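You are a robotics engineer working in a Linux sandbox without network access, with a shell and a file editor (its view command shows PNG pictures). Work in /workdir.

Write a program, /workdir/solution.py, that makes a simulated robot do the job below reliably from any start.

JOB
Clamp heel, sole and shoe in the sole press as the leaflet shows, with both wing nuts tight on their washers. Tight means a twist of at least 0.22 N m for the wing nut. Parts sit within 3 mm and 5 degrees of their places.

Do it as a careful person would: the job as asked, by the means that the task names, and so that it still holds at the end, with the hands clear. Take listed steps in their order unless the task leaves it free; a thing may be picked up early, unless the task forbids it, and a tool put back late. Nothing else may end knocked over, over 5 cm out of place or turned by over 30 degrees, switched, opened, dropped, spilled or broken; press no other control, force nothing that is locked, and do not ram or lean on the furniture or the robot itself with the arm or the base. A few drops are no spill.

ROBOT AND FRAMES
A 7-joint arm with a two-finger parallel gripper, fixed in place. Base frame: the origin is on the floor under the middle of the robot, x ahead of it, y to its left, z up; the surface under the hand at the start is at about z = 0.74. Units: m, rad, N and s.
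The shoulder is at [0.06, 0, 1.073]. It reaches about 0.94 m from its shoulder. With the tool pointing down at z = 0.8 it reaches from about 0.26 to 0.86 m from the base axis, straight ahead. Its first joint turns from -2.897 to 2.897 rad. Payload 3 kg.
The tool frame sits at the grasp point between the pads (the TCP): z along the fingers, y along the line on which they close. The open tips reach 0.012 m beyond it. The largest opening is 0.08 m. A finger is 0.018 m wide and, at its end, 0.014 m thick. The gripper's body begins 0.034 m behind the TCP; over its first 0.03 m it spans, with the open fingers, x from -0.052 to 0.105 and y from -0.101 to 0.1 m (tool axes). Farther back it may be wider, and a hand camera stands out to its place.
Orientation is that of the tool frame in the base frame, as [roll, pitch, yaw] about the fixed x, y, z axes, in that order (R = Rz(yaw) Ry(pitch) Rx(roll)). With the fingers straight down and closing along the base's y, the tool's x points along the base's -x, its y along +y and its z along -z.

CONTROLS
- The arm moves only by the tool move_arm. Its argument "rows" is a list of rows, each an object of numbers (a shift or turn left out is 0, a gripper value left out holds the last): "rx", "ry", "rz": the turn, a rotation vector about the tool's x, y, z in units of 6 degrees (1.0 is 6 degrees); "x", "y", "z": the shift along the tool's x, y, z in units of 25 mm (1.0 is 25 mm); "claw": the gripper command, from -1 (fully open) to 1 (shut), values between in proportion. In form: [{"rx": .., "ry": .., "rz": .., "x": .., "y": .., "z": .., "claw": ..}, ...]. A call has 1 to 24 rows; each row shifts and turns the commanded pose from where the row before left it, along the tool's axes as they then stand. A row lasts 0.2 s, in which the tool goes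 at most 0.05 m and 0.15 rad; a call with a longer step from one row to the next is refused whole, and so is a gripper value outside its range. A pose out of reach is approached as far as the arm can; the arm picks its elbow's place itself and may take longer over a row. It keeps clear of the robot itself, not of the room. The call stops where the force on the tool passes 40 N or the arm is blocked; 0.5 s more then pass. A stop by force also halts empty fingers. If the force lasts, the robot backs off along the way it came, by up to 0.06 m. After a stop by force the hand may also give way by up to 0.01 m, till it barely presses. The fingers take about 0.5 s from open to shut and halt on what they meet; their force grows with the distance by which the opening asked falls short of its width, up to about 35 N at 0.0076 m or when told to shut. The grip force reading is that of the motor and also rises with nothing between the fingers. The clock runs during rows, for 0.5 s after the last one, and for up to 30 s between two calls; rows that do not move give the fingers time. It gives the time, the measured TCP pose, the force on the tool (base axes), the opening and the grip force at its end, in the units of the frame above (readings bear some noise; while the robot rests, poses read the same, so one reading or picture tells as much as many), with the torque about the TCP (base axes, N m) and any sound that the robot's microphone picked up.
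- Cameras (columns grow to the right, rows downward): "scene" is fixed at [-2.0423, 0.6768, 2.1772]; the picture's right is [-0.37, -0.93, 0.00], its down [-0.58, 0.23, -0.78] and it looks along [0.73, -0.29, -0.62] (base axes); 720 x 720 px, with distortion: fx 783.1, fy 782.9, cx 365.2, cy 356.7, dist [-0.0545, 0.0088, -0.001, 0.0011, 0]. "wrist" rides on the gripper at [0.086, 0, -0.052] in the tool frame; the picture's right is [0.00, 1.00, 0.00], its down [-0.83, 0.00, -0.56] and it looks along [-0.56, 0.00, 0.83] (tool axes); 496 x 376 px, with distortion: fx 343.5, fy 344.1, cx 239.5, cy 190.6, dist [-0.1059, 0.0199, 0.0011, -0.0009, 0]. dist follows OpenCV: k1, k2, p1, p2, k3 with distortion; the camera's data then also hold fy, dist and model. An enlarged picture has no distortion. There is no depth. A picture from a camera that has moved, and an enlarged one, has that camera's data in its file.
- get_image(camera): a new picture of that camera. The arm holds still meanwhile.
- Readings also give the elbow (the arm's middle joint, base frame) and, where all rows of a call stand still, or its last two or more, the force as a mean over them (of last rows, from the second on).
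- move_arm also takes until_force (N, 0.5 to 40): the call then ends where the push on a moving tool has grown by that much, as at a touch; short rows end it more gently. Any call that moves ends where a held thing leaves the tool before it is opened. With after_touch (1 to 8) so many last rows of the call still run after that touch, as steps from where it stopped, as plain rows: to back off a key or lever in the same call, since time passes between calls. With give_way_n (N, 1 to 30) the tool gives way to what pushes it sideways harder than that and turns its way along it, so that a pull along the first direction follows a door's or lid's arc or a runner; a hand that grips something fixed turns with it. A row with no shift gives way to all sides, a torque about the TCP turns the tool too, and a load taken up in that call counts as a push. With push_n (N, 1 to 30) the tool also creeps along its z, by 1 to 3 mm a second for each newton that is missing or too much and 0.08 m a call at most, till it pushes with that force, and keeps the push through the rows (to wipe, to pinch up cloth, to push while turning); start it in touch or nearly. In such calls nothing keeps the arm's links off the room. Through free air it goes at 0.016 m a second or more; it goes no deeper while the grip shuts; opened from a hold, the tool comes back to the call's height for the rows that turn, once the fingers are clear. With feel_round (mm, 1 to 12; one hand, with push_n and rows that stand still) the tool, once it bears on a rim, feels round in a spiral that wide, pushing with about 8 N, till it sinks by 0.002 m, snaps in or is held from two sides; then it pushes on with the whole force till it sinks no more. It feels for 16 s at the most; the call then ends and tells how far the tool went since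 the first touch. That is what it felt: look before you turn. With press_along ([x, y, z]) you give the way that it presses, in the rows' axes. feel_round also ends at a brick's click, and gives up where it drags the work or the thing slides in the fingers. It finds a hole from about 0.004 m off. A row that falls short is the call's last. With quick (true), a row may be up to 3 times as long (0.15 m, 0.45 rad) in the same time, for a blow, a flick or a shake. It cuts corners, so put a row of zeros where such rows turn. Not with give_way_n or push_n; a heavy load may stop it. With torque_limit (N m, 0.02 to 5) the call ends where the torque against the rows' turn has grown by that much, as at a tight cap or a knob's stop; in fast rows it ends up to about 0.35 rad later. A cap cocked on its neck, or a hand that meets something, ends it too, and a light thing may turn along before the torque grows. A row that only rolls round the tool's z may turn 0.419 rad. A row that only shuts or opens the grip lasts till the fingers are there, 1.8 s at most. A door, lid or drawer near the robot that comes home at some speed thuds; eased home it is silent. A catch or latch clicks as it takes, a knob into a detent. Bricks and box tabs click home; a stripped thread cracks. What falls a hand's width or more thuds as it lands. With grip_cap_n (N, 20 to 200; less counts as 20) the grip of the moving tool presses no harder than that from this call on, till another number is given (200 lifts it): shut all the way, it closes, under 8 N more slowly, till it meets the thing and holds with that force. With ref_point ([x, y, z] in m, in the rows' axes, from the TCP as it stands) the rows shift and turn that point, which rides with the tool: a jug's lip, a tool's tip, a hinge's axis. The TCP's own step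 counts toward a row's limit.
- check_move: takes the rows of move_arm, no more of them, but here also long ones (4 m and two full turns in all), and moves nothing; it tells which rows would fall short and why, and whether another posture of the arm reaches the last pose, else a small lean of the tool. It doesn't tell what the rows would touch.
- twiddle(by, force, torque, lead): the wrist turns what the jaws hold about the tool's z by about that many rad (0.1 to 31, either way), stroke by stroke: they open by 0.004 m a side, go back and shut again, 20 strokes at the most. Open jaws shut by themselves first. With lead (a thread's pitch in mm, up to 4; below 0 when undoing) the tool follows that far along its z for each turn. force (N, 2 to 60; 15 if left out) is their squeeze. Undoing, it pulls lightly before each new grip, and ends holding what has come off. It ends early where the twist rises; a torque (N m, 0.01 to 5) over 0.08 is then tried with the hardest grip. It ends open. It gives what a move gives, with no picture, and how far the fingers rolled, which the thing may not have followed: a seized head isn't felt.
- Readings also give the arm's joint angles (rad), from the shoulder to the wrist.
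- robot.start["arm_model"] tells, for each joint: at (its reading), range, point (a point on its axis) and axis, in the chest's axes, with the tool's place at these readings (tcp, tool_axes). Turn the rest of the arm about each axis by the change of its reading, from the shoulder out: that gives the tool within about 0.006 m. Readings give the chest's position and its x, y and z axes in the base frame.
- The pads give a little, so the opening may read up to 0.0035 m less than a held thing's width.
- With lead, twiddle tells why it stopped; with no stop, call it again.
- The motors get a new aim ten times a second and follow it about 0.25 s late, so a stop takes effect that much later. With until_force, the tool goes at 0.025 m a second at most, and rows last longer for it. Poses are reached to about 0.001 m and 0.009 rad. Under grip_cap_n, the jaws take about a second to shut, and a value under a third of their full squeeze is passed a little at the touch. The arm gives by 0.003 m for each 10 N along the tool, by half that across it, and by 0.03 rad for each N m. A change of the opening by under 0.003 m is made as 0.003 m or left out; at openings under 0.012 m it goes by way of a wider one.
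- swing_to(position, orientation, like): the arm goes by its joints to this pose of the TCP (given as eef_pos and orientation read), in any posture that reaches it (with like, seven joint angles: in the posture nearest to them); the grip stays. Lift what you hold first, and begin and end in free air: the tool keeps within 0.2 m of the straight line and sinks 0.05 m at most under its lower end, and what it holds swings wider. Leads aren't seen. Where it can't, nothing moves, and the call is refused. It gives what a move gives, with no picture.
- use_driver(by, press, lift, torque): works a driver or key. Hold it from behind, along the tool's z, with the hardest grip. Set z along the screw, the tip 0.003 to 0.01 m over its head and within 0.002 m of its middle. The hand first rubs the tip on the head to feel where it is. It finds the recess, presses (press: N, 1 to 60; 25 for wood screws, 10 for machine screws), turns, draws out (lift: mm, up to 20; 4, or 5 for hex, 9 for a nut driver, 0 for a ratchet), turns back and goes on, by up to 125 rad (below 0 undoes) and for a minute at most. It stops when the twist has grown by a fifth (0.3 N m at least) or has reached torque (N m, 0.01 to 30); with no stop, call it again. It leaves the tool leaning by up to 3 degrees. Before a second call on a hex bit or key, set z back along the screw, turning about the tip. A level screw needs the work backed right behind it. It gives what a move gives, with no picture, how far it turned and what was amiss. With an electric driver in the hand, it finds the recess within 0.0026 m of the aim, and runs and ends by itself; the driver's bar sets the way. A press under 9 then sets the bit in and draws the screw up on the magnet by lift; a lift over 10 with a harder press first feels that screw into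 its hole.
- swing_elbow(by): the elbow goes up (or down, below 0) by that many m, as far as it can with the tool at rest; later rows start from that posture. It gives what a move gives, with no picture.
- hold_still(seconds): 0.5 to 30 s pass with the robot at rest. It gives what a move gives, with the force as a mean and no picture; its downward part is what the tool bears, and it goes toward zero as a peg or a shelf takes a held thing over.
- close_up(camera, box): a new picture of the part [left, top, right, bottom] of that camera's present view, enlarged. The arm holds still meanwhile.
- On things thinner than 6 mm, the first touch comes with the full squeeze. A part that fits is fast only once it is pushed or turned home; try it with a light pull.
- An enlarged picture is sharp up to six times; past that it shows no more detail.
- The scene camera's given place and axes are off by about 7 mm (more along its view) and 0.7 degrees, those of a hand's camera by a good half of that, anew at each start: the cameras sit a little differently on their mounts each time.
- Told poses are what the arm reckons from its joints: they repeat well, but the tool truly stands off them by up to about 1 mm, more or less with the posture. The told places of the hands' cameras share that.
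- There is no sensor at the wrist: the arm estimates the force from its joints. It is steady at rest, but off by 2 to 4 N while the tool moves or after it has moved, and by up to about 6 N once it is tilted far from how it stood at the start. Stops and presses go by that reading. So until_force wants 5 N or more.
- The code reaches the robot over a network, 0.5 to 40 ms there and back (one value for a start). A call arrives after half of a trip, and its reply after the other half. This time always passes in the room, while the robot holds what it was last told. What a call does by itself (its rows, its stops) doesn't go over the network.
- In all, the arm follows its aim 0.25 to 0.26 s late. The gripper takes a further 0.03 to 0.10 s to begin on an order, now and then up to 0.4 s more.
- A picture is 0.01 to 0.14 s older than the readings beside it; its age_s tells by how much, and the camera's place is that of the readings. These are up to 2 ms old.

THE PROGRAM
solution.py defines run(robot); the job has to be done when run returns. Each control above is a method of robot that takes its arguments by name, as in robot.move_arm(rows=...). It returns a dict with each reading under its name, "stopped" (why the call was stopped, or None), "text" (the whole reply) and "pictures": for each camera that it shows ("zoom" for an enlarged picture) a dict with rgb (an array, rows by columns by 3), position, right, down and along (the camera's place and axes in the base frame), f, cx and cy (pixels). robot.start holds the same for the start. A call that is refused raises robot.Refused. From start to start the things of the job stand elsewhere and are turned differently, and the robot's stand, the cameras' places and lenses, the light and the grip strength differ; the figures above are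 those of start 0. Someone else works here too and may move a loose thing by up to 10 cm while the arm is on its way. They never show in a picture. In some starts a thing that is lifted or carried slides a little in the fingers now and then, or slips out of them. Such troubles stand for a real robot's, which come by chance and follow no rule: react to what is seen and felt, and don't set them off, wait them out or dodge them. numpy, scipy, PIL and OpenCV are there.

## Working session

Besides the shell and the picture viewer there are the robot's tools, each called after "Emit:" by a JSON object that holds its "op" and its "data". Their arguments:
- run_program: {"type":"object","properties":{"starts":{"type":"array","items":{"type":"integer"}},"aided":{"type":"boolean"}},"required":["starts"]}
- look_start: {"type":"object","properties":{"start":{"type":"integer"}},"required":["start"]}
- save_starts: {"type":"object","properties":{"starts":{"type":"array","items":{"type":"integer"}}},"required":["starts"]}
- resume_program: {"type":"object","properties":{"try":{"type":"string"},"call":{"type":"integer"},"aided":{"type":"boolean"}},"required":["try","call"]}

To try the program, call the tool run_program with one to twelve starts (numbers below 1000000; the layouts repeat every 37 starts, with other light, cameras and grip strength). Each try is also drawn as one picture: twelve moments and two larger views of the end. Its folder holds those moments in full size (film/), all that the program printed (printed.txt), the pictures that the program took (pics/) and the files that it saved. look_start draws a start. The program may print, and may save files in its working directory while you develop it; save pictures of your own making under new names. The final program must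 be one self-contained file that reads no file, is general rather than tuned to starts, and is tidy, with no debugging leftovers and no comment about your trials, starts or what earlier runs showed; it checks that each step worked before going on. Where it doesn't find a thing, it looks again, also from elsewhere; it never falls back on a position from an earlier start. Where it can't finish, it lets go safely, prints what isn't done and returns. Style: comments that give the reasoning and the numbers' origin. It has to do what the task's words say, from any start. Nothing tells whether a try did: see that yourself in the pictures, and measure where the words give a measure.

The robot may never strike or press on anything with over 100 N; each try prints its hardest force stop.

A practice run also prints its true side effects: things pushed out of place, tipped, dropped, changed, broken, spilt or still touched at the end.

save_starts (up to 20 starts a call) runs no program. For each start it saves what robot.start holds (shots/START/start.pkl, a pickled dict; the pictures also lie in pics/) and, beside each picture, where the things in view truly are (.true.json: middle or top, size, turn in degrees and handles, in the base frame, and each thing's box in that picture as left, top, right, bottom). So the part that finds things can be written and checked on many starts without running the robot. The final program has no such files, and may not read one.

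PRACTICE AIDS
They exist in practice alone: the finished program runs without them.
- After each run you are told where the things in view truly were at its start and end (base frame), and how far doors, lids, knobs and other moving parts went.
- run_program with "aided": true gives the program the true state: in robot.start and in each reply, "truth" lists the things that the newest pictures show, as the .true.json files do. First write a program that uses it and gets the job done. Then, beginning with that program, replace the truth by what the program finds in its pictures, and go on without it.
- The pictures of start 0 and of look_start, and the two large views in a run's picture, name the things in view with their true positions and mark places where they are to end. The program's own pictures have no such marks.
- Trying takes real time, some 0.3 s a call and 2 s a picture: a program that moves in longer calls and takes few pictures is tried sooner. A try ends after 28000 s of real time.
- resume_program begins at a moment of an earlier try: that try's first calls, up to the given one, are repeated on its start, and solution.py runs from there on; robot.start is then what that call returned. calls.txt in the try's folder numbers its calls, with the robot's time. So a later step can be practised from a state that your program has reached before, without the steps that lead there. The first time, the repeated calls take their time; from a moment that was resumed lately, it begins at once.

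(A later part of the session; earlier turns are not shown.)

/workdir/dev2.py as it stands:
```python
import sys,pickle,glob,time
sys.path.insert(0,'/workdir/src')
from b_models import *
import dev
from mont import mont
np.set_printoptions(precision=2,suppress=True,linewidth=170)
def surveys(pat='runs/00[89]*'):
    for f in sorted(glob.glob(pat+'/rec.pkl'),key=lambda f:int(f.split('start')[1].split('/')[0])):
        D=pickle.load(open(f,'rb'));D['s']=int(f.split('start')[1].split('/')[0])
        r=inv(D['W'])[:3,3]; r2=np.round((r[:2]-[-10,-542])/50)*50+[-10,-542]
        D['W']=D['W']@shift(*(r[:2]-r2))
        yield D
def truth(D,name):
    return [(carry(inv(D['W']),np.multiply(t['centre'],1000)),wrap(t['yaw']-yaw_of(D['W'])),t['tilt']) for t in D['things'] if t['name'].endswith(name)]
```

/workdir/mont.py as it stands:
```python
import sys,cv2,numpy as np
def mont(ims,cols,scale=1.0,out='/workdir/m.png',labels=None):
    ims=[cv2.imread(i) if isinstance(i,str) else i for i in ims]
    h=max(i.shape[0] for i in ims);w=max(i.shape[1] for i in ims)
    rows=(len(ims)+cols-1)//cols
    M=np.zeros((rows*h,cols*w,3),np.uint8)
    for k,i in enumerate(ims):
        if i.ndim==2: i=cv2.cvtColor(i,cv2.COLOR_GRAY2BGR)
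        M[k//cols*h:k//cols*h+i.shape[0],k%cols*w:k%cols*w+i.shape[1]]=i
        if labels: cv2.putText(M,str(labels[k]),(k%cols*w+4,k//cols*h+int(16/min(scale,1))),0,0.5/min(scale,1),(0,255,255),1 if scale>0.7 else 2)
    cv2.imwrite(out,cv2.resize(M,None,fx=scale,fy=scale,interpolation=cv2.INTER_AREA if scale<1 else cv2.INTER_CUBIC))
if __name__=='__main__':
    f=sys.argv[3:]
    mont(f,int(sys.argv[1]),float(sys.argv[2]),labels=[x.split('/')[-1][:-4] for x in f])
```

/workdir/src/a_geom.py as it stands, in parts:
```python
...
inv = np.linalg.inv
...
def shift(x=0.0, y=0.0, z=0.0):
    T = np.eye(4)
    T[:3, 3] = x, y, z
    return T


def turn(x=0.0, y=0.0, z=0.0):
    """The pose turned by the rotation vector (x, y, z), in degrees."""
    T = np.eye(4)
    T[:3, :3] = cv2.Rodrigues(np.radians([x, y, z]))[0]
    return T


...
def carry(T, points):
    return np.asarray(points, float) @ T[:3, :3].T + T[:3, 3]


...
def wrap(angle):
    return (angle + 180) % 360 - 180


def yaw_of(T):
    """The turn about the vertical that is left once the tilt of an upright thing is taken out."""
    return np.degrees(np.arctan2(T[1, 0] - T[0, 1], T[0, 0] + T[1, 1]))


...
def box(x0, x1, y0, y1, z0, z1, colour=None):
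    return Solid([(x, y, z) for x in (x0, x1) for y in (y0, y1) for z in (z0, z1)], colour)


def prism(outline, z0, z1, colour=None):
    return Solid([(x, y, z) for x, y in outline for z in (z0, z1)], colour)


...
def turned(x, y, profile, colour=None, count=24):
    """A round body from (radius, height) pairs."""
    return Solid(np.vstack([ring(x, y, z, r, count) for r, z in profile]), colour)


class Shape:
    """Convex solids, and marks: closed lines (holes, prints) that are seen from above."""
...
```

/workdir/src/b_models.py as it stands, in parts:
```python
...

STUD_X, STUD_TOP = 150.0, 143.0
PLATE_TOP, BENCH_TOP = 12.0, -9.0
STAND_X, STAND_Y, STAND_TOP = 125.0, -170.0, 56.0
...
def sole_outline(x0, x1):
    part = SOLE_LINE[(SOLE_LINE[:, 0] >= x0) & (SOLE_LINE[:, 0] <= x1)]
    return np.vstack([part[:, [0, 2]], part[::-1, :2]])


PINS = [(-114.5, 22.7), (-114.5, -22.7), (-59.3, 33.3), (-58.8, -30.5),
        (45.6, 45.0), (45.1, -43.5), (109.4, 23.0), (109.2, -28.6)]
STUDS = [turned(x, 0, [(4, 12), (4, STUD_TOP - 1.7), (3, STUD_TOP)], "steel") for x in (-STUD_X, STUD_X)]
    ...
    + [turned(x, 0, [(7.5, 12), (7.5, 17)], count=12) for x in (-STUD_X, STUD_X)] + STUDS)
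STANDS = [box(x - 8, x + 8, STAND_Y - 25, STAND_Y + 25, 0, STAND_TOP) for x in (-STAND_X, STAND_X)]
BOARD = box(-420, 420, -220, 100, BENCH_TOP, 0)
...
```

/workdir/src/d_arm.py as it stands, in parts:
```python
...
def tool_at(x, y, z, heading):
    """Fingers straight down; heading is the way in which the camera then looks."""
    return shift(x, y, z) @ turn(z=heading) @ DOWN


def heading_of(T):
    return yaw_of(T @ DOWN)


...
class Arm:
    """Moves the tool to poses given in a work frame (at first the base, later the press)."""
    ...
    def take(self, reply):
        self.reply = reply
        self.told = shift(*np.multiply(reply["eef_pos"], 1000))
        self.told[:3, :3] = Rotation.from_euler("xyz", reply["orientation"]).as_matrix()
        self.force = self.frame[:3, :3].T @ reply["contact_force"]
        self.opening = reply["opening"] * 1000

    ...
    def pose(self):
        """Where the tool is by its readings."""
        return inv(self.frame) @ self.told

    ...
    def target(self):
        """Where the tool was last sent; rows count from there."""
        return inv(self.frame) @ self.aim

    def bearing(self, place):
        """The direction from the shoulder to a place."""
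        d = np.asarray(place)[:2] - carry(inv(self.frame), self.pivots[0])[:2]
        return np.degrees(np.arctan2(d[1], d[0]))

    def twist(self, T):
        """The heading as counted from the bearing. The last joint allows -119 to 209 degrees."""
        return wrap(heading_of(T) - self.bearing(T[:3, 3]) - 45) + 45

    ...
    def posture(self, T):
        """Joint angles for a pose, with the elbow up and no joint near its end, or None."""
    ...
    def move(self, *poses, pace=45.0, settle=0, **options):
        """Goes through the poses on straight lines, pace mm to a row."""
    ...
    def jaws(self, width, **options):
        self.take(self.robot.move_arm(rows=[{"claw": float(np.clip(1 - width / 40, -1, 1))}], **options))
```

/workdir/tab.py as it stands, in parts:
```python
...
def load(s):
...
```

Emit:
{"op": "run_program", "data": {"starts": [2], "aided": true}}

```text
start 2: the program ran to its end; ended at 697 s after 136 calls; force stops 1, the hardest at 40 N; side effects: none; picture: runs/010_start2/film.png
truly, at the start (base frame, m): heel block middle [0.651, 0.2, 0.765], turned 45.0 degrees; leather sole middle [0.16, 0.592, 0.76], turned 45.0 degrees; small patent shoe middle [0.242, 0.511, 0.784], turned 45.0 degrees; press bar middle [0.341, 0.256, 0.789], turned -45.0 degrees; press washer middle [0.712, 0.139, 0.758], turned -45.0 degrees; press washer middle [0.67, 0.097, 0.758], turned -45.0 degrees; wing nut middle [0.573, 0.132, 0.76], turned 138.0 degrees; wing nut middle [0.721, 0.233, 0.76], turned 1.0 degrees; press board middle [0.419, 0.334, 0.772], turned -45.0 degrees; sole press middle [0.461, 0.376, 0.821], turned -45.0 degrees
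truly, at the end (base frame, m): heel block middle [0.398, 0.436, 0.771], turned -44.0 degrees; leather sole middle [0.16, 0.593, 0.76], turned 45.0 degrees; small patent shoe middle [0.241, 0.511, 0.784], turned 45.0 degrees; press bar middle [0.461, 0.373, 0.808], turned -45.0 degrees; press washer middle [0.354, 0.481, 0.83], turned -44.0 degrees; wing nut middle [0.565, 0.268, 0.895], turned -81.0 degrees; wing nut middle [0.354, 0.481, 0.897], turned 122.0 degrees; sole press middle [0.459, 0.375, 0.821], turned -45.0 degrees; press board middle [0.417, 0.333, 0.772], turned -45.0 degrees; sole press leaflet middle [0.66, 0.549, 0.873], turned -55.0 degrees
-3.0, 146.0], -36.0, 0), ([-149.8, -1.6, 154.0], 93.0, 0)]
time: 494.8
eef_pos: [0.3537, 0.4816, 0.9018]
orientation: [3.138, -0.002, 2.349]
contact_force: [-0.2, -0.6, -0.6]
mean force: [-0.39, -0.79, -0.52]
moment: [-0.02, 0.02, 0.03]
opening: 0.0467
grasp_force: 0.1
joint angles: [0.935, 0.286, 0.087, 2.169, -0.04, 0.682, 1.843]
elbow: [0.1541, 0.1401, 1.353]
chest position: [0.0, 0.0001, 1.0729]
chest axes: [[1.0, 0.0, 0.0], [0.0, 1.0, 0.0], [0.0, 0.0, 1.0]]
stops so far: 1, the hardest at 40 N
fingers rolled: 17.279
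strokes: 7
tw [-150.4   -1.4  152.8] F [ 0.3 -0.6 -0.6] open 46.7 None
tw [([150.0, -3.0, 146.0], -36.0, 0), ([-150.5, -0.9, 153.0], -149.0, 0)]
time: 566.0
eef_pos: [0.3534, 0.4819, 0.8994]
orientation: [-3.141, 0.005, 2.349]
contact_force: [0.3, -1.1, 0.5]
mean force: [0.3, -1.08, 0.47]
moment: [0.12, 0.1, -0.06]
opening: 0.0464
grasp_force: 0.1
joint angles: [0.876, 0.295, 0.148, 2.166, -0.075, 0.686, 1.869]
elbow: [0.1591, 0.138, 1.3519]
chest position: [0.0, 0.0001, 1.0729]
chest axes: [[1.0, 0.0, 0.0], [0.0, 1.0, 0.0], [0.0, 0.0, 1.0]]
stops so far: 1, the hardest at 40 N
fingers rolled: 15.708
strokes: 6
tw [-150.9   -1.4  150.4] F [ 1.  -0.6  0.5] open 46.4 None
tw [([150.0, -3.0, 146.0], -36.0, 0), ([-149.8, -1.6, 150.0], -157.0, 0)]
time: 626.5
eef_pos: [0.3534, 0.482, 0.8967]
orientation: [-3.131, 0.009, 2.524]
contact_force: [-0.1, -0.6, 0.5]
mean force: [-0.21, -0.43, 0.62]
moment: [0.06, 0.12, -0.04]
opening: 0.0456
grasp_force: 0.1
joint angles: [0.848, 0.305, 0.178, 2.157, -0.094, 0.696, 1.709]
elbow: [0.163, 0.1388, 1.3498]
chest position: [0.0, 0.0001, 1.0729]
chest axes: [[1.0, 0.0, 0.0], [0.0, 1.0, 0.0], [0.0, 0.0, 1.0]]
stops so far: 1, the hardest at 40 N
fingers rolled: 12.392
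strokes: 5
tw [-150.9   -1.3  147.7] F [ 0.4 -0.5  0.5] open 45.6 None
tw [([150.0, -3.0, 146.0], -36.0, 0), ([-149.8, -1.6, 148.0], -142.0, 0)]
time: 695.0
eef_pos: [0.3536, 0.4819, 0.8948]
orientation: [-3.128, -0.002, 2.515]
contact_force: [-2.0, -1.0, 0.6]
mean force: [-1.81, -1.08, 0.53]
moment: [0.0, -0.12, 0.01]
opening: 0.0255
grasp_force: 0.0
joint angles: [0.843, 0.311, 0.182, 2.155, -0.082, 0.696, 1.705]
elbow: [0.165, 0.1398, 1.349]
chest position: [0.0, 0.0001, 1.0729]
chest axes: [[1.0, 0.0, 0.0], [0.0, 1.0, 0.0], [0.0, 0.0, 1.0]]
stops so far: 1, the hardest at 40 N
fingers rolled: 18.85
strokes: 7
tw [-150.7   -1.2  145.8] F [-0.7 -2.1  0.6] open 25.5 None
tw [([150.0, -3.0, 146.0], -36.0, 0), ([-149.8, -1.6, 148.0], 167.0, 0)]
```

```bash
cd /workdir && grep -v -E '^(chest|elbow|joint|orientation|mean force|eef_pos|contact_force|stops so|opening|grasp_force)' runs/010_start2/printed.txt | cut -c1-260 | head -90
```

```text
grip [259.2  15.1  23. ] F [ 0.3 -1.3  0.2] open 56.6 None
held [([-86.9, 2.0, 59.0], 0.0, 3)]
down [-82.1   1.2  31.8] F [ 0.2 -2.3  0.5] open 56.6 stopped in row 14: the force on the tool changed by as much as was asked; the commanded pose now lies on the row's line, as far along as the tool got
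time: 29.8
moment: [-0.12, 0.03, 0.06]
the tool went since the first touch
felt [-80.6  -0.6  29.9] F [-0.3  1.1 -0.5] open 56.6 stopped in row 4: it sank and bears again, or is held from two sides; the commanded pose is now the measured one
down [([-86.2, -0.2, 22.0], 1.0, 0)]
after [([-86.9, -0.9, 22.0], 1.0, 0)]
grip [-188.1  -44.7  211.2] F [-0.4 -0.1  1.1] open 0.0 None
held [([-365.5, -60.3, 11.0], 90.0, 0)]
down [-11.8   1.8 123.4] F [-1.1 -2.   0.6] open 0.0 None
time: 64.4
moment: [-0.13, -0.06, 0.1]
out of reach, approached as far as the arm can: row 2, 3, 4 (row 2: joint 1, 7 at its end (1 is at
felt [-10.2   1.4 118.5] F [-1.4  0.3  1.2] open 0.0 None
down [([-365.5, -60.3, 11.0], 90.0, 0)]
after [([-365.5, -60.3, 11.0], 90.0, 0)]
grip [-238.2  -81.5  239.4] F [-0.8 -0.8 -0.1] open 0.0 None
held [([-250.2, -59.5, 35.0], 90.0, 0)]
down [-23.4   1.8 139. ] F [-1.6  0.1  1. ] open 0.0 None
time: 92.5
moment: [-0.12, 0.1, 0.04]
out of reach, approached as far as the arm can: row 2, 3, 4 (row 2: joint 1, 7 at its end (1 is at t
felt [-21.8   0.8 136.2] F [-0.4  0.3  1.6] open 0.0 None
down [([-250.2, -59.5, 35.0], 90.0, 0)]
after [([-250.2, -59.5, 35.0], 90.0, 0)]
grip [  -0.1 -169.8   68.3] F [-1.  -1.4  0.9] open 31.9 None
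held [([-0.6, 0.6, 134.0], 0.0, 0)]
down [ -1.    0.1 119.8] F [-0.8 -0.8 -0.4] open 31.9 None
down [([-1.3, -0.2, 92.0], 0.0, 0)]
after [([-1.3, -0.2, 63.0], 0.0, 1)]
grip [344.9  10.2  16.6] F [-0.8 -2.   0.7] open 39.9 None
held [([344.5, 7.6, 9.0], 0.0, 0), ([344.5, -53.2, 9.0], 0.0, 0)]
down [150.1  -0.1 157. ] F [-2.  -2.3  1.7] open 0.0 stopped in row 3: the force on the tool changed by as much as was asked; the commanded pose now lies on the row's line, as far along as the tool got
time: 132.8
moment: [-0.18, -0.2, -0.03]
the tool went since the first touch: [
felt [149.6   1.  157. ] F [-2.2 -0.9  1. ] open 0.0 stopped in row 4: the force on the tool passed its limit at 40 N (the readings are from after the stop); the commanded pose is now the measured one
down [([344.5, 7.6, 9.0], 0.0, 0), ([344.5, -53.2, 9.0], 0.0, 0)]
after [([344.5, 7.6, 9.0], 0.0, 0), ([344.5, -53.2, 9.0], 0.0, 0)]
grip [346.  -48.2  20.5] F [-0.8 -1.5  8.5] open 24.7 None
held [([344.5, 7.6, 9.0], 0.0, 0), ([-151.9, -0.9, 149.0], 0.0, 1)]
down [-149.9   -1.   156.3] F [-0.4 -1.6  0.8] open 24.7 stopped in row 3: the force on the tool changed by as much as was asked; the commanded pose now lies on the row's line, as far along as the tool got
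time: 157.6
moment: [0.29, -0.18, 0.03]
the tool went since the first touch:
felt [-149.1   -1.3  110.4] F [ 0.3 -2.5  1.1] open 24.7 stopped in row 4: it sank and bears again, or is held from two sides; the commanded pose is now the measured one
down [([344.5, 7.6, 9.0], 0.0, 0), ([-151.2, -1.6, 99.0], 0.0, 2)]
after [([344.5, 7.6, 9.0], 0.0, 0), ([-151.2, -1.6, 94.0], 1.0, 1)]
grip [251.8 -93.3  14.3] F [-0.6 -2.1 -0.2] open 16.0 None
held [([150.7, 0.6, 164.0], 99.0, 1), ([285.1, 79.8, 11.0], 46.0, 0)]
down [149.8  -0.2 158.1] F [-1.3 -1.3  0.9] open 16.0 stopped in row 4: the force on the tool changed by as much as was asked; the commanded pose now lies on the row's line, as far along as the tool got
down [([150.7, 0.6, 156.0], 99.0, 1), ([285.1, 79.8, 11.0], 46.0, 0)]
time: 240.6
moment: [0.02, -0.04, 0.0]
fingers rolled: 15.184
strokes: 6
tw [149.5  -2.1 154.5] F [ 0.3 -1.1 -0.4] open 46.4 None
tw [([149.3, -2.3, 151.0], -37.0, 0), ([285.1, 79.8, 11.0], 46.0, 0)]
time: 301.7
moment: [-0.07, 0.02, 0.06]
fingers rolled: 12.566
strokes: 5
tw [149.4  -2.2 151.9] F [-0.6 -1.1 -0.7] open 45.2 None
tw [([149.3, -2.3, 149.0], -37.0, 0), ([285.1, 79.8, 11.0], 46.0, 0)]
time: 382.3
moment: [0.14, -0.19, 0.05]
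fingers rolled: 11.868
strokes: 7
stopped: the twist at the wrist rose to the torque asked for
tw [149.4  -2.3 149.3] F [-1.6 -2.4 -0.5] open 45.6 the twist at the wrist rose to the torque asked for
tw [([150.0, -3.0, 146.0], -36.0, 0), ([285.1, 79.8, 11.0], 46.0, 0)]
time: 413.6
moment: [-0.09, -0.17, -0.09]
fingers rolled: 0.768
strokes: 3
stopped: the twist at the wrist rose to the torque asked for
tw [149.4  -2.6 149.7] F [-0.8 -1.1  1. ] open 46.4 the twist at the wrist rose to the torque asked for
tw [([150.0, -3.0, 146.0], -36.0, 0), ([285.1, 79.8, 11.0], 46.0, 0)]
grip [285.1  81.7  14.5] F [-0.8 -0.9  0.1] open 16.0 None
held [([150.0, -3.0, 146.0], -36.0, 0), ([-150.5, -2.3, 163.0], 90.0, 1)]
down [-150.5   -0.   156.2] F [-0.4 -1.3  1.8] open 16.0 stopped in row 4: the force on the tool changed by as much as was asked; the commanded pose now lies on the row's line, as far along as the tool got
down [([150.0, -3.0, 146.0], -36.0, 0), ([-149.8, -1.6, 154.0], 93.0, 0)]
time: 494.8
moment: [-0.02, 0.02, 0.03]
fingers rolled: 17.279
strokes: 7
tw [-150.4   -1.4  152.8] F [ 0.3 -0.6 -0.6] open 46.7 None
tw [([150.0, -3.0, 146.0], -36.0, 0), ([-150.5, -0.9, 153.0], -149.0, 0)]
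```

View /workdir/runs/010_start2/film.png

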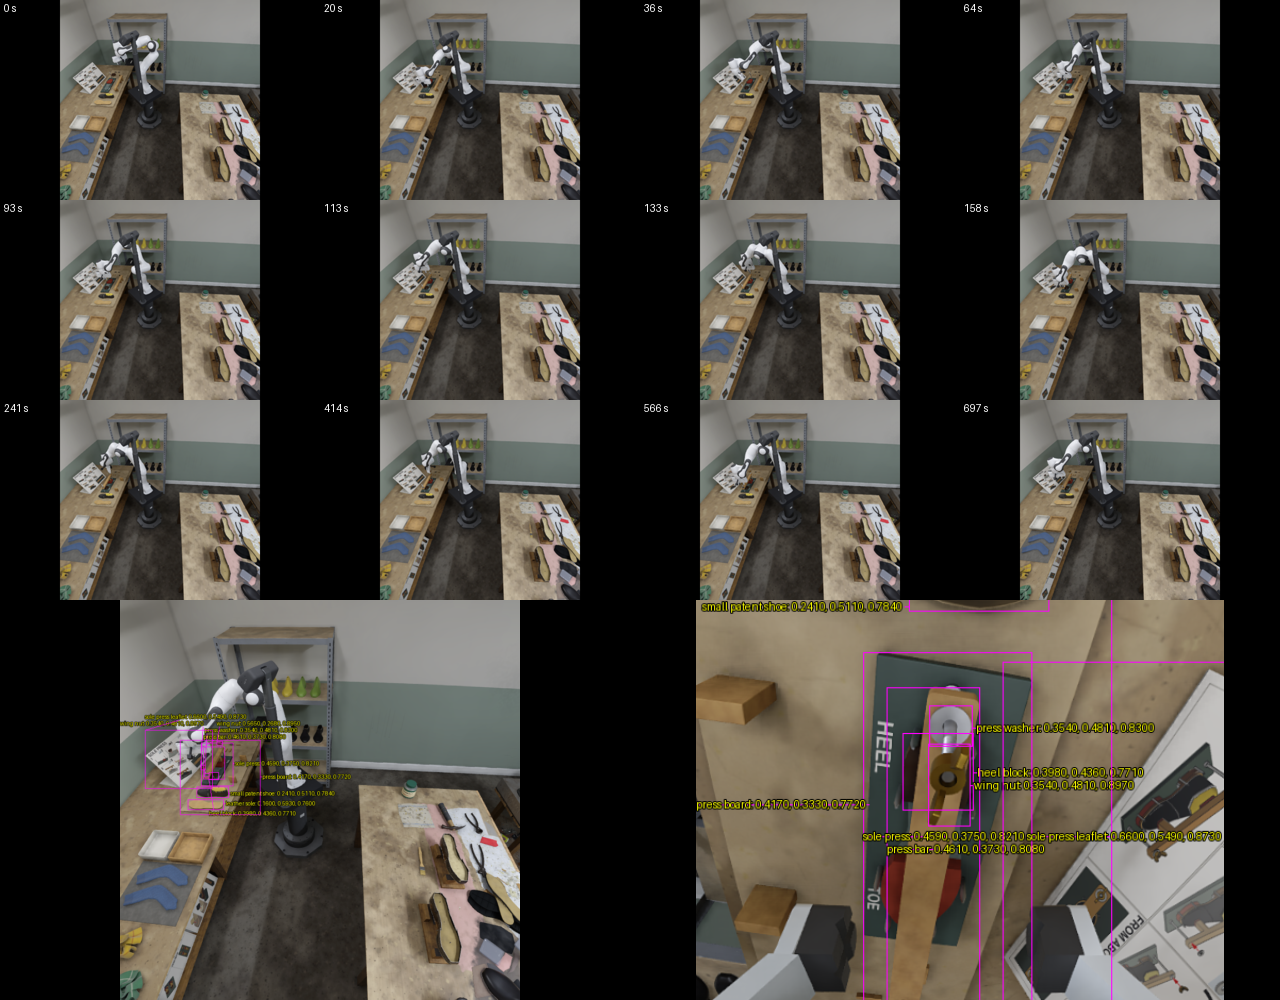

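```bash
cd /workdir && grep -m2 'out of reach' runs/010_start2/printed.txt; head -c 1500 runs/010_start2/calls.txt; python - <<'EOF'
from dev2 import *
D=pickle.load(open('runs/010_start2/rec.pkl','rb'))
print(D['start']['joint angles'],D['start']['arm_model']['range'])
for l in D['L'][:16]: print(l['tag'],np.array(l['q']),(inv(D['W'])@l['told'])[:3,3])
mont([np.ascontiguousarray(D['L'][i]['pic']['rgb'][:,:,::-1]) for i in (0,1,9,15,16,18,19,20,27)],3)
EOF
```

```text
out of reach, approached as far as the arm can: row 2, 3, 4 (row 2: joint 1, 7 at its end (1 is at
out of reach, approached as far as the arm can: row 2, 3, 4 (row 2: joint 1, 7 at its end (1 is at t
1 1.0 s move_arm
2 1.9 s move_arm
3 7.2 s move_arm
4 9.8 s move_arm
5 11.3 s move_arm
6 12.7 s move_arm
7 13.8 s move_arm
8 15.4 s move_arm
9 19.5 s move_arm
10 19.5 s close_up
11 22.9 s move_arm
12 29.8 s move_arm
13 29.8 s close_up
14 30.7 s move_arm
15 31.9 s move_arm
16 33.2 s move_arm
17 33.2 s close_up
18 34.5 s move_arm
19 36.0 s move_arm
20 36.8 s move_arm
21 38.3 s move_arm
22 42.2 s move_arm
23 43.0 s move_arm
24 43.9 s move_arm
25 44.6 s move_arm
26 49.4 s move_arm
27 49.4 s close_up
28 50.5 s move_arm
29 51.9 s move_arm
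30 64.4 s move_arm
31 64.4 s close_up
32 65.7 s move_arm
33 66.4 s move_arm
34 67.5 s move_arm
35 67.6 s close_up
36 68.5 s move_arm
37 71.5 s move_arm
38 72.2 s move_arm
39 73.3 s move_arm
40 74.0 s move_arm
41 74.8 s move_arm
42 78.1 s move_arm
43 78.1 s close_up
44 79.3 s move_arm
45 80.0 s move_arm
46 92.5 s move_arm
47 92.5 s close_up
48 93.8 s move_arm
49 94.6 s move_arm
50 95.7 s move_arm
51 95.7 s close_up
52 96.6 s move_arm
53 99.0 s move_arm
54 100.6 s move_arm
55 101.5 s move_arm
56 102.4 s move_arm
57 104.1 s move_arm
58 106.2 s move_arm
59 106.2 s close_up
60 109.5 s move_arm
61 109.6 s close_up
62 110.5 s move_arm
63 111.6 s move_arm
64 112.6 s move_arm
65 112.6 s close_up
66 113.8 s move_arm
67 116.9 s move_arm
68 118.3 s move_arm
69 119.7 s move_arm
70 120.9 s move_arm
71 122.4 s move_arm
72 124.8 s move_arm
73 124.8 s close_up
74 126.0 s move_arm
75 132.8 s move_arm
76 132.8 s close_up
77 133.7 s move_arm
78 134.7 s move_arm
79 135[0.988, -0.803, -0.522, 2.67, -0.391, 1.227, 0.745] [[-2.86234, 2.86234], [-1.72788, 1.72788], [-2.86234, 2.86234], [0.10472, 3.03687], [-2.86234, 2.86234], [-0.57596, 3.12414], [-3.64774, 2.07694]]
held [ 2.86 -1.14 -1.9   2.09 -1.33  1.09 -0.68] [-81.92   1.83  67.  ]
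down [ 2.85 -1.28 -1.91  2.07 -1.46  1.13 -0.69] [-80.58  -0.65  29.9 ]
after [ 2.71 -1.09 -1.5   2.06 -1.11  1.4  -0.75] [-81.5   -0.01 240.1 ]
held [ 2.86 -0.62 -2.05  2.16 -0.77  0.83  2.08] [-14.39   3.31 136.3 ]
down [ 2.87 -0.65 -2.09  2.16 -0.8   0.81  2.07] [-10.22   1.4  118.5 ]
after [ 2.61 -0.48 -1.76  2.13 -0.56  1.    1.93] [-10.01   0.91 239.8 ]
held [ 2.85 -0.59 -2.04  2.17 -0.73  0.82  2.08] [-24.72   3.03 146.5 ]
down [ 2.86 -0.6  -2.05  2.18 -0.75  0.8   2.07] [-21.82   0.84 136.2 ]
after [ 2.63 -0.46 -1.76  2.14 -0.54  0.98  1.94] [-22.24   1.26 239.9 ]
held [ 1.65  0.38 -0.91  2.2   0.45  0.75  1.23] [ -0.67   0.77 161.6 ]
down [ 1.57  0.47 -0.81  2.2   0.55  0.69  1.17] [ -1.03   0.13 119.8 ]
after [ 1.78  0.2  -1.05  2.16  0.22  0.89  1.38] [ -0.89  -0.72 239.7 ]
held [ 1.34  0.46 -0.87  2.1   0.5   0.8   0.94] [149.87  -0.01 159.4 ]
down [ 1.32  0.46 -0.85  2.1   0.5   0.8   0.94] [149.59   0.98 157.  ]
after [ 1.42  0.29 -0.97  2.07  0.3   0.93  1.07] [149.52   0.48 239.2 ]
held [ 1.75  0.37 -0.74  2.15  0.37  0.74  1.55] [-150.16   -0.79  160.3 ]
```

View /workdir/m.png

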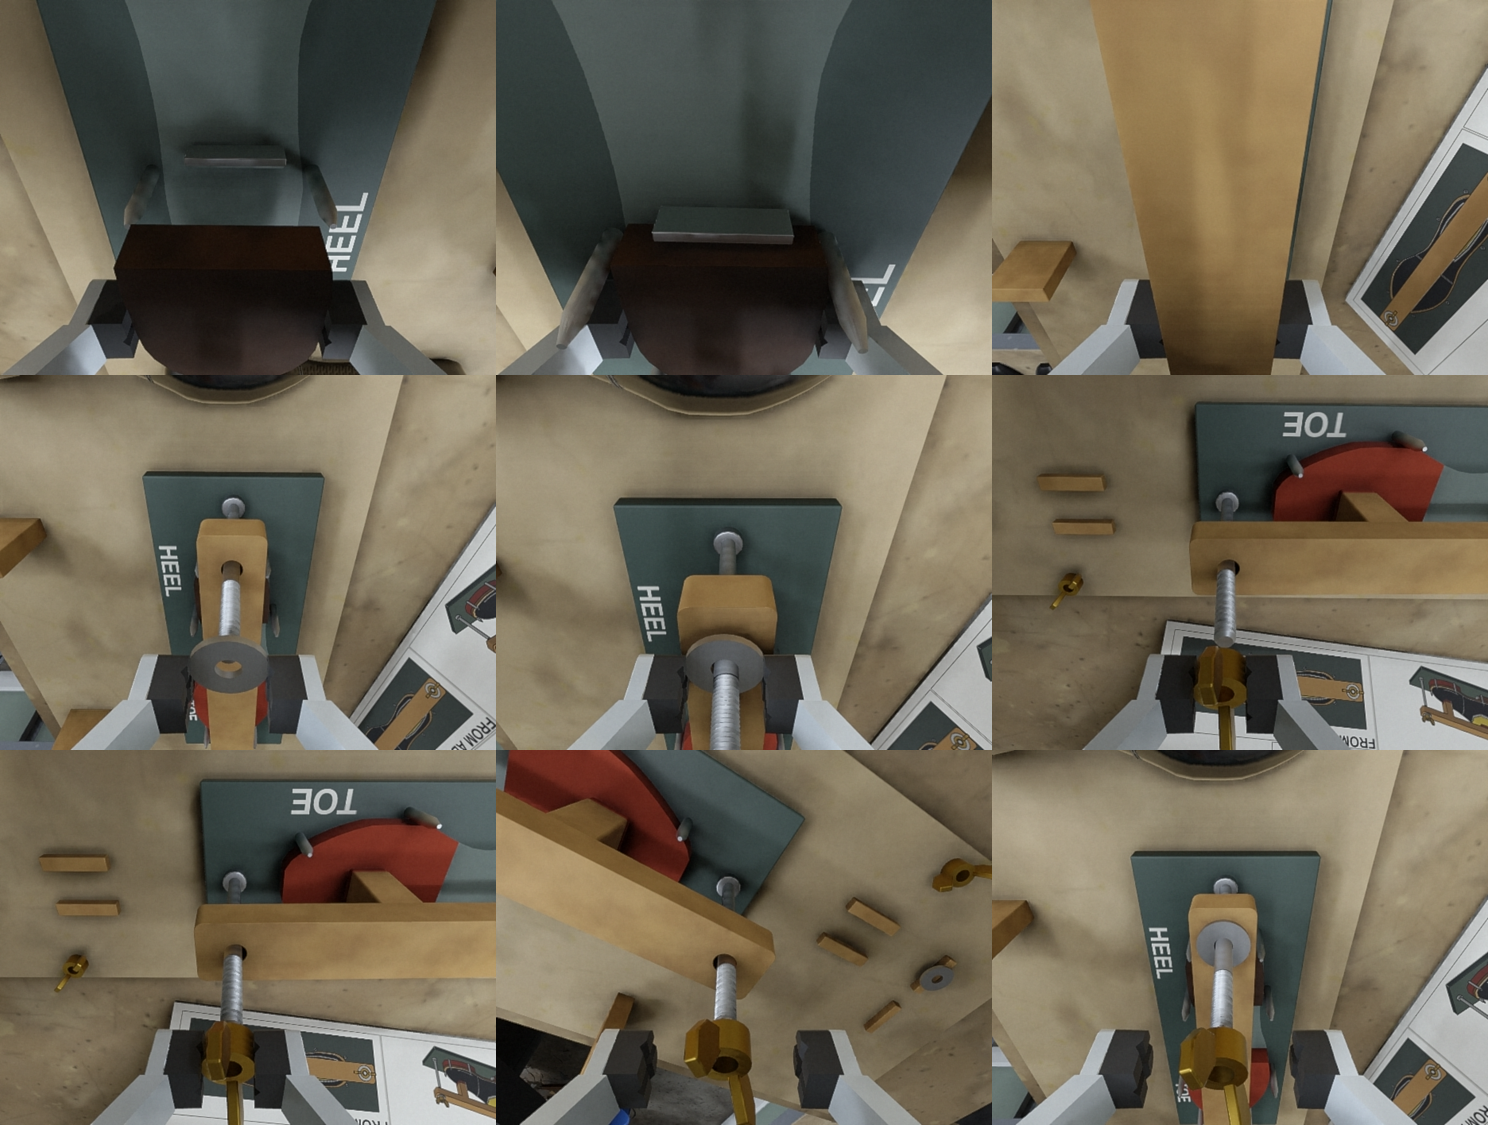

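```bash
cd /workdir && python - <<'EOF'
s=open('src/b_models.py').read()
s=s.replace("150.0, 143.0","150.0, 145.0").replace("12.0, -9.0","14.0, -9.0")
a=s.index("STUDS = ");b=s.index("STANDS = ")
s=s[:a]+'''STUDS = [turned(x, 0, [(4, 14), (4, STUD_TOP - 1.7), (3, STUD_TOP)], "steel") for x in (-STUD_X, STUD_X)]
PRESS = Shape(
    [box(-169.6, 169.6, -59.7, 59.7, 2.5, PLATE_TOP - 0.3, "green"), prism(sole_outline(19, 119), 14, 30, "red"),
     box(-54, -50, -17, 17, 14, 22)]
    + [turned(x, y, [(3, 14), (3, 41), (1.1, 49)], "steel", 12) for x, y in PINS]
    + [turned(x, 0, [(7.5, 14), (7.5, 19)], count=12) for x in (-STUD_X, STUD_X)] + STUDS)
'''+s[b:]
open('src/b_models.py','w').write(s)
EOF
cat > aid.py <<'EOF'
import sys; sys.path.insert(0,"/workdir/src")
from d_arm import *
import pickle
np.set_printoptions(precision=1,suppress=True)
class Aid:
    def __init__(s,robot,W=None):
        s.robot=robot;s.A=Arm(robot);s.L=[]
        if W is None:
            so=[x for x in robot.start['truth'] if x['name']=='leather sole'][0]
            a=so['yaw']-90; W=shift(*np.multiply(so['centre'][:2],1000),748.7)@turn(z=a)@shift(365.5,60)
            r=inv(W)[:3,3]; r2=np.round((r[:2]-[-10,-542])/50)*50+[-10,-542]; W=W@shift(*(r[:2]-r2))
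        s.A.frame=s.W=W
    def pos(s,n,tr=None): return [(carry(inv(s.W),np.multiply(t['centre'],1000)),round(wrap(t['yaw']-yaw_of(s.W))),t['tilt']) for t in (tr or s.robot.start['truth']) if t['name'].endswith(n)]
    def shot(s,tag,n=None,b=[0,0,496,376]):
        A=s.A;d=s.robot.close_up(camera='wrist',box=b)
        s.L.append(dict(tag=tag,pic=d['pictures']['zoom'],told=A.told,aim=A.aim,truth=d['truth'],q=A.reply['joint angles'],box=b,opening=A.opening))
        if n: print(tag,[(p.round(1).tolist(),y,t) for p,y,t in s.pos(n,d['truth'])])
    def say(s,t): A=s.A;print(t,A.reply['time'],A.pose[:3,3],'h%.1f'%heading_of(A.pose),'F',A.force,'M',A.reply['moment'][2],'open',round(A.opening,1),'q3',A.reply['joint angles'][2],(A.reply['stopped'] or '')[:60])
    def up(s,z): T=s.A.target.copy();T[2,3]=z;s.A.move(T)
    def swing(s,T):
        A=s.A;G=A.frame@T;A.take(s.robot.swing_to(position=(G[:3,3]/1000).tolist(),orientation=Rotation.from_matrix(G[:3,:3]).as_euler('xyz').tolist(),like=A.posture(T).tolist()));A.aim=G;s.say('swing')
    def pick(s,x,y,z,h,w,cap=200):
        A=s.A;A.jaws(w);s.swing(tool_at(x,y,240,h));A.move(tool_at(x,y,z+30,h));s.shot('pre');A.move(tool_at(x,y,z,h),pace=10,settle=1);A.jaws(0,grip_cap_n=cap);s.say('grip');A.move(tool_at(x,y,z+20,h),pace=10);s.up(240)
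    def place(s,x,y,z,h,w,n,over=25):
        A=s.A;A.move(tool_at(x,y,240,h),tool_at(x,y,z+over,h),settle=2);s.shot('held',n)
        A.move(tool_at(x,y,z-4,h),pace=3,until_force=6);s.say('down')
        if A.pose[2,3]>z+4:
            A.take(s.robot.move_arm(rows=[{}]*4,push_n=8,feel_round=5));A.aim=A.told.copy();s.say('felt')
        s.shot('down',n)
        if w: A.jaws(w);A.move(tool_at(x,y,z+40,h),pace=15);s.up(240);s.shot('after',n)
    def save(s): pickle.dump(dict(L=s.L,start=dict(s.robot.start),W=s.W),open('rec.pkl','wb'))
EOF
cat > solution.py <<'EOF'
import sys; sys.path.insert(0,"/workdir")
from aid import *
def run(robot):
    S=Aid(robot);A=S.A;pos,pick,place=S.pos,S.pick,S.place
    try:
        S.up(260)
        p,y,t=pos('heel block')[0];pick(p[0],p[1],8+15,y,75);place(260,-80,15,0,75,'block');pick(265,-80,15,180,75);place(-82,0.6,14+15,180,68,'block',40)
        p,y,t=pos('leather sole')[0];pick(p[0]-4.5,p[1]-15,8+8,y,70,20);place(-15,4.5,30+8,0,62,'sole')
        p,y,t=pos('shoe')[0];pick(p[0]-3,p[1]-25,42,y,75);place(-25,3,36+42,0,70,'shoe')
        p,y,t=pos('bar')[0];pick(p[0],p[1],56+12,y,55);place(0,0,114+12,0,45,'bar',38)
        for k,x in enumerate((150,-150)):
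            p,y,t=pos('washer')[k];pick(p[0],p[1],9+8,90,42);place(x,0,133+8+3,90,34,'washer',18)
        p,y,t=pos('nut')[0];h=y
        if not -60<A.twist(tool_at(*p,h))<150: h+=180
        pick(p[0],p[1],15,h,40);place(150,0,145+15,A.bearing([150,0])+185,0,'nut',8)
    finally: S.save()
EOF
```

```text
(no output)
```

Emit:
{"op": "run_program", "data": {"starts": [2], "aided": true}}

```text
start 2: the program ran to its end; ended at 179 s after 127 calls; force stops 0; side effects: pr nut0 is still touched; picture: runs/011_start2/film.png
truly, at the start (base frame, m): heel block middle [0.651, 0.2, 0.765], turned 45.0 degrees; leather sole middle [0.16, 0.592, 0.76], turned 45.0 degrees; small patent shoe middle [0.242, 0.511, 0.784], turned 45.0 degrees; press bar middle [0.341, 0.256, 0.789], turned -45.0 degrees; press washer middle [0.712, 0.139, 0.758], turned -45.0 degrees; press washer middle [0.67, 0.097, 0.758], turned -45.0 degrees; wing nut middle [0.573, 0.132, 0.76], turned 138.0 degrees; wing nut middle [0.721, 0.233, 0.76], turned 1.0 degrees; press board middle [0.419, 0.334, 0.772], turned -45.0 degrees; sole press middle [0.461, 0.376, 0.821], turned -45.0 degrees
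truly, at the end (base frame, m): heel block middle [0.397, 0.438, 0.788], turned -63.0 degrees; leather sole middle [0.465, 0.376, 0.797], turned -46.0 degrees; small patent shoe middle [0.229, 0.497, 0.784], turned 46.0 degrees; press bar middle [0.462, 0.375, 0.821], turned -45.0 degrees; press washer middle [0.567, 0.27, 0.869], turned -45.0 degrees; wing nut middle [0.565, 0.268, 0.905], turned -149.0 degrees; sole press middle [0.461, 0.376, 0.821], turned -45.0 degrees; press board middle [0.419, 0.334, 0.772], turned -45.0 degrees; sole press leaflet middle [0.66, 0.549, 0.873], turned -55.0 degrees
2. ] M -0.04 open 53.6 q3 0.017 
held [([5.8, 1.3, 57.3], -3, 3)]
down 77.7 [-14.5   5.7  63.6] h0.2 F [0.6 0.3 0.1] M -0.06 open 52.1 q3 -0.232 stopped in row 3: the force on the tool changed by as much a
felt 83.1 [-18.    6.8  56.7] h1.2 F [ 0.4 -1.8  1.9] M 0.02 open 52.1 q3 -0.209 stopped in row 4: it sank and bears again, or is held from t
down [([1.5, 2.7, 48.3], -1, 8)]
after [([1.5, 2.7, 48.3], -1, 10)]
swing 89.4 [-253.4  -84.4  240.1] h90.0 F [ 0.8 -0.8 -0.9] M -0.06 open 74.9 q3 0.023 
grip 93.9 [-253.   -84.4   42.5] h89.8 F [-1.1 -1.8 -0.9] M 0.03 open 44.5 q3 -0.002 
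held [([-249.5, -78.6, 35.3], 91, 0)]
down 103.2 [-24.9   3.   74.7] h-0.2 F [ 0.1 -0.4  1.2] M 0.06 open 0.0 q3 -0.185 
down [([-249.5, -78.6, 35.3], 91, 0)]
after [([-249.5, -78.6, 35.3], 91, 0)]
swing 109.2 [   0.  -170.2  240.6] h-0.0 F [-1.5 -1.1  1.5] M -0.02 open 54.7 q3 -0.002 
grip 112.8 [   0.5 -169.6   67.8] h-0.0 F [-0.6 -3.3  3.2] M 0.01 open 31.9 q3 0.021 
held [([0.1, -0.2, 136.3], 0, 0)]
down 121.1 [ -0.4   0.5 121.7] h-0.0 F [-1.8 -2.  -0.2] M -0.02 open 31.9 q3 0.03 
down [([-0.6, 0.6, 94.3], 0, 0)]
after [([1.5, -0.2, 72.3], 0, 5)]
swing 128.2 [345.   10.2 239.7] h90.0 F [-0.4 -0.5 -0.6] M -0.05 open 41.8 q3 0.017 
grip 132.3 [345.5   9.7  16.8] h89.9 F [ 0.8  1.  -0.1] M 0.1 open 24.7 q3 0.021 
held [([150.7, 0.6, 154.3], 0, 2), ([345.2, -49.6, 9.3], 0, 0)]
down 139.6 [150.4   0.1 140. ] h89.9 F [-0.1  0.4 -0.4] M 0.09 open 24.7 q3 0.136 
down [([150.7, 0.6, 133.3], 0, 2), ([345.2, -49.6, 9.3], 0, 0)]
after [([150.0, -0.2, 120.3], 0, 5), ([345.2, -49.6, 9.3], 0, 0)]
swing 145.5 [343.4 -49.  239.8] h90.0 F [-0.2 -1.6  0.4] M 0.0 open 41.8 q3 0.033 
grip 150.7 [345.2 -49.7  17.3] h89.9 F [-1.3 -2.1 -0.5] M -0.02 open 24.7 q3 0.007 
held [([150.0, -0.2, 120.3], 0, 5), ([-149.8, -0.2, 154.3], 0, 0)]
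down 159.1 [-150.1   -0.6  140.6] h89.9 F [-0.6 -0.6  1.1] M 0.06 open 24.7 q3 0.37 
down [([150.0, -0.2, 120.3], 0, 5), ([-149.8, -0.2, 132.3], 0, 0)]
after [([150.0, -0.2, 120.3], 0, 5), ([-149.8, -0.2, 93.3], -12, 5)]
swing 167.1 [252.1 -94.2 240.6] h-177.0 F [-0.1  0.1  0.1] M -0.06 open 39.5 q3 0.169 
grip 170.9 [251.9 -93.6  14.3] h-177.1 F [-0.6 -1.8  0. ] M 0.03 open 16.0 q3 0.11 
held [([150.0, -3.0, 165.3], -104, 1), ([285.1, 82.6, 11.3], 46, 0)]
down 178.6 [150.1  -0.4 158.5] h-101.7 F [-0.8 -0.6  1.2] M -0.03 open 16.0 q3 0.312 stopped in row 5: the force on the tool changed by as much a
down [([150.0, -3.0, 156.3], -104, 1), ([285.1, 82.6, 11.3], 46, 0)]
```

```bash
cd /workdir; head -34 runs/011_start2/printed.txt
```

```text
swing 4.3 [258.8   9.9 239.9] h90.0 F [-0.8 -0.4  0.3] M -0.09 open 74.9 q3 -0.012 
grip 8.8 [258.6   9.5  22.2] h90.0 F [-0.1 -1.7  1.1] M 0.0 open 56.2 q3 0.002 
held [([263.1, -80.8, 33.3], -2, 3)]
down 16.9 [259.9 -80.2  39. ] h-0.1 F [-0.6 -1.2  0.5] M 0.02 open 55.9 q3 -0.12 stopped in row 2: the force on the tool changed by as much a
felt 34.0 [253.9 -77.3  37.3] h-0.5 F [-1.6 -2.7  5.7] M 0.07 open 55.9 q3 -0.122 
down [([256.8, -77.2, 31.3], -2, 1)]
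after [([256.8, -73.0, 21.3], 0, 32)]
swing 43.5 [265.1 -80.1 239.9] h-180.0 F [ 0.1 -0.7 -0.8] M -0.03 open 74.9 q3 -0.014 
grip 48.0 [264.9 -79.8  15.9] h-180.0 F [-0.6 -1.7  2.2] M -0.12 open 40.7 q3 0.012 
held [([-92.5, -5.1, 77.3], -6, 40)]
down 57.4 [-82.1   1.6  32.8] h179.9 F [-1.8 -0.8  0.3] M -0.1 open 40.7 q3 0.222 stopped in row 15: the force on the tool changed by as much 
down [([-91.8, -4.4, 42.3], -6, 40)]
after [([-91.8, -3.0, 39.3], -9, 43)]
swing 65.1 [-370.5  -75.3  239.8] h90.2 F [ 0.6  0.2 -0.1] M 0.0 open 68.4 q3 0.04 
grip 69.7 [-369.6  -75.2   15.8] h89.7 F [-0.2 -0.6  2. ] M -0.04 open 53.6 q3 0.017 
held [([5.8, 1.3, 57.3], -3, 3)]
down 77.7 [-14.5   5.7  63.6] h0.2 F [0.6 0.3 0.1] M -0.06 open 52.1 q3 -0.232 stopped in row 3: the force on the tool changed by as much a
felt 83.1 [-18.    6.8  56.7] h1.2 F [ 0.4 -1.8  1.9] M 0.02 open 52.1 q3 -0.209 stopped in row 4: it sank and bears again, or is held from t
down [([1.5, 2.7, 48.3], -1, 8)]
after [([1.5, 2.7, 48.3], -1, 10)]
swing 89.4 [-253.4  -84.4  240.1] h90.0 F [ 0.8 -0.8 -0.9] M -0.06 open 74.9 q3 0.023 
grip 93.9 [-253.   -84.4   42.5] h89.8 F [-1.1 -1.8 -0.9] M 0.03 open 44.5 q3 -0.002 
held [([-249.5, -78.6, 35.3], 91, 0)]
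down 103.2 [-24.9   3.   74.7] h-0.2 F [ 0.1 -0.4  1.2] M 0.06 open 0.0 q3 -0.185 
down [([-249.5, -78.6, 35.3], 91, 0)]
after [([-249.5, -78.6, 35.3], 91, 0)]
swing 109.2 [   0.  -170.2  240.6] h-0.0 F [-1.5 -1.1  1.5] M -0.02 open 54.7 q3 -0.002 
grip 112.8 [   0.5 -169.6   67.8] h-0.0 F [-0.6 -3.3  3.2] M 0.01 open 31.9 q3 0.021 
held [([0.1, -0.2, 136.3], 0, 0)]
down 121.1 [ -0.4   0.5 121.7] h-0.0 F [-1.8 -2.  -0.2] M -0.02 open 31.9 q3 0.03 
down [([-0.6, 0.6, 94.3], 0, 0)]
after [([1.5, -0.2, 72.3], 0, 5)]
swing 128.2 [345.   10.2 239.7] h90.0 F [-0.4 -0.5 -0.6] M -0.05 open 41.8 q3 0.017 
grip 132.3 [345.5   9.7  16.8] h89.9 F [ 0.8  1.  -0.1] M 0.1 open 24.7 q3 0.021 
```

```bash
cd /workdir && cat > solution.py <<'EOF'
import sys; sys.path.insert(0,"/workdir")
from aid import *
def run(robot):
    S=Aid(robot);A=S.A;pos,pick,place=S.pos,S.pick,S.place
    def look(P,dist,heading,slant):
        T=shift(*P)@turn(z=heading)@turn(y=-slant)@DOWN@turn(z=90)@shift(z=-dist)@inv(CAMERA)
        if A.posture(T) is None or T[2,3]<60: print('no',heading,slant,T[2,3]);return
        H=T.copy();H[2,3]=280;S.up(280);S.swing(H);A.move(T,settle=2);S.shot('shoe',None,[60,52,420,325])
    try:
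        S.up(260)
        r=inv(S.W)[:2,3]
        if abs(r[0]+60)<5:
            for h,s,d in ((0,0,360),(90,60,300),(90,75,300),(0,60,360),(0,75,360),(180,45,380),(270,40,330),(45,55,340),(135,55,340)): look((-250,-60,35),d,h,s)
            return
        tests=[(-66,64),(-66,54),(-66,44),(-40,64),(-40,54),(-40,40),(-25,62)] if abs(r[0]+110)<5 else [(-10,38),(0,36),(45,22),(-25,38),(-52,58)]
        for x,z in tests:
            S.swing(tool_at(-250,-60,160,90));S.shot('x');p,y,t=pos('shoe',S.L[-1]['truth'])[0]
            G=shift(p[0],p[1])@turn(z=y)@tool_at(x,1,z,0);A.jaws(80);A.move(shift(z=60)@G);A.move(G,pace=10,settle=1);A.jaws(0);S.say('grip %d %d'%(x,z));S.shot('g','shoe')
            A.move(shift(z=40)@G,pace=8,settle=10);S.say('lift');S.shot('l','shoe');A.move(G,pace=8,until_force=12);A.jaws(80);S.up(160)
    finally: S.save()
EOF
```

```text
(no output)
```

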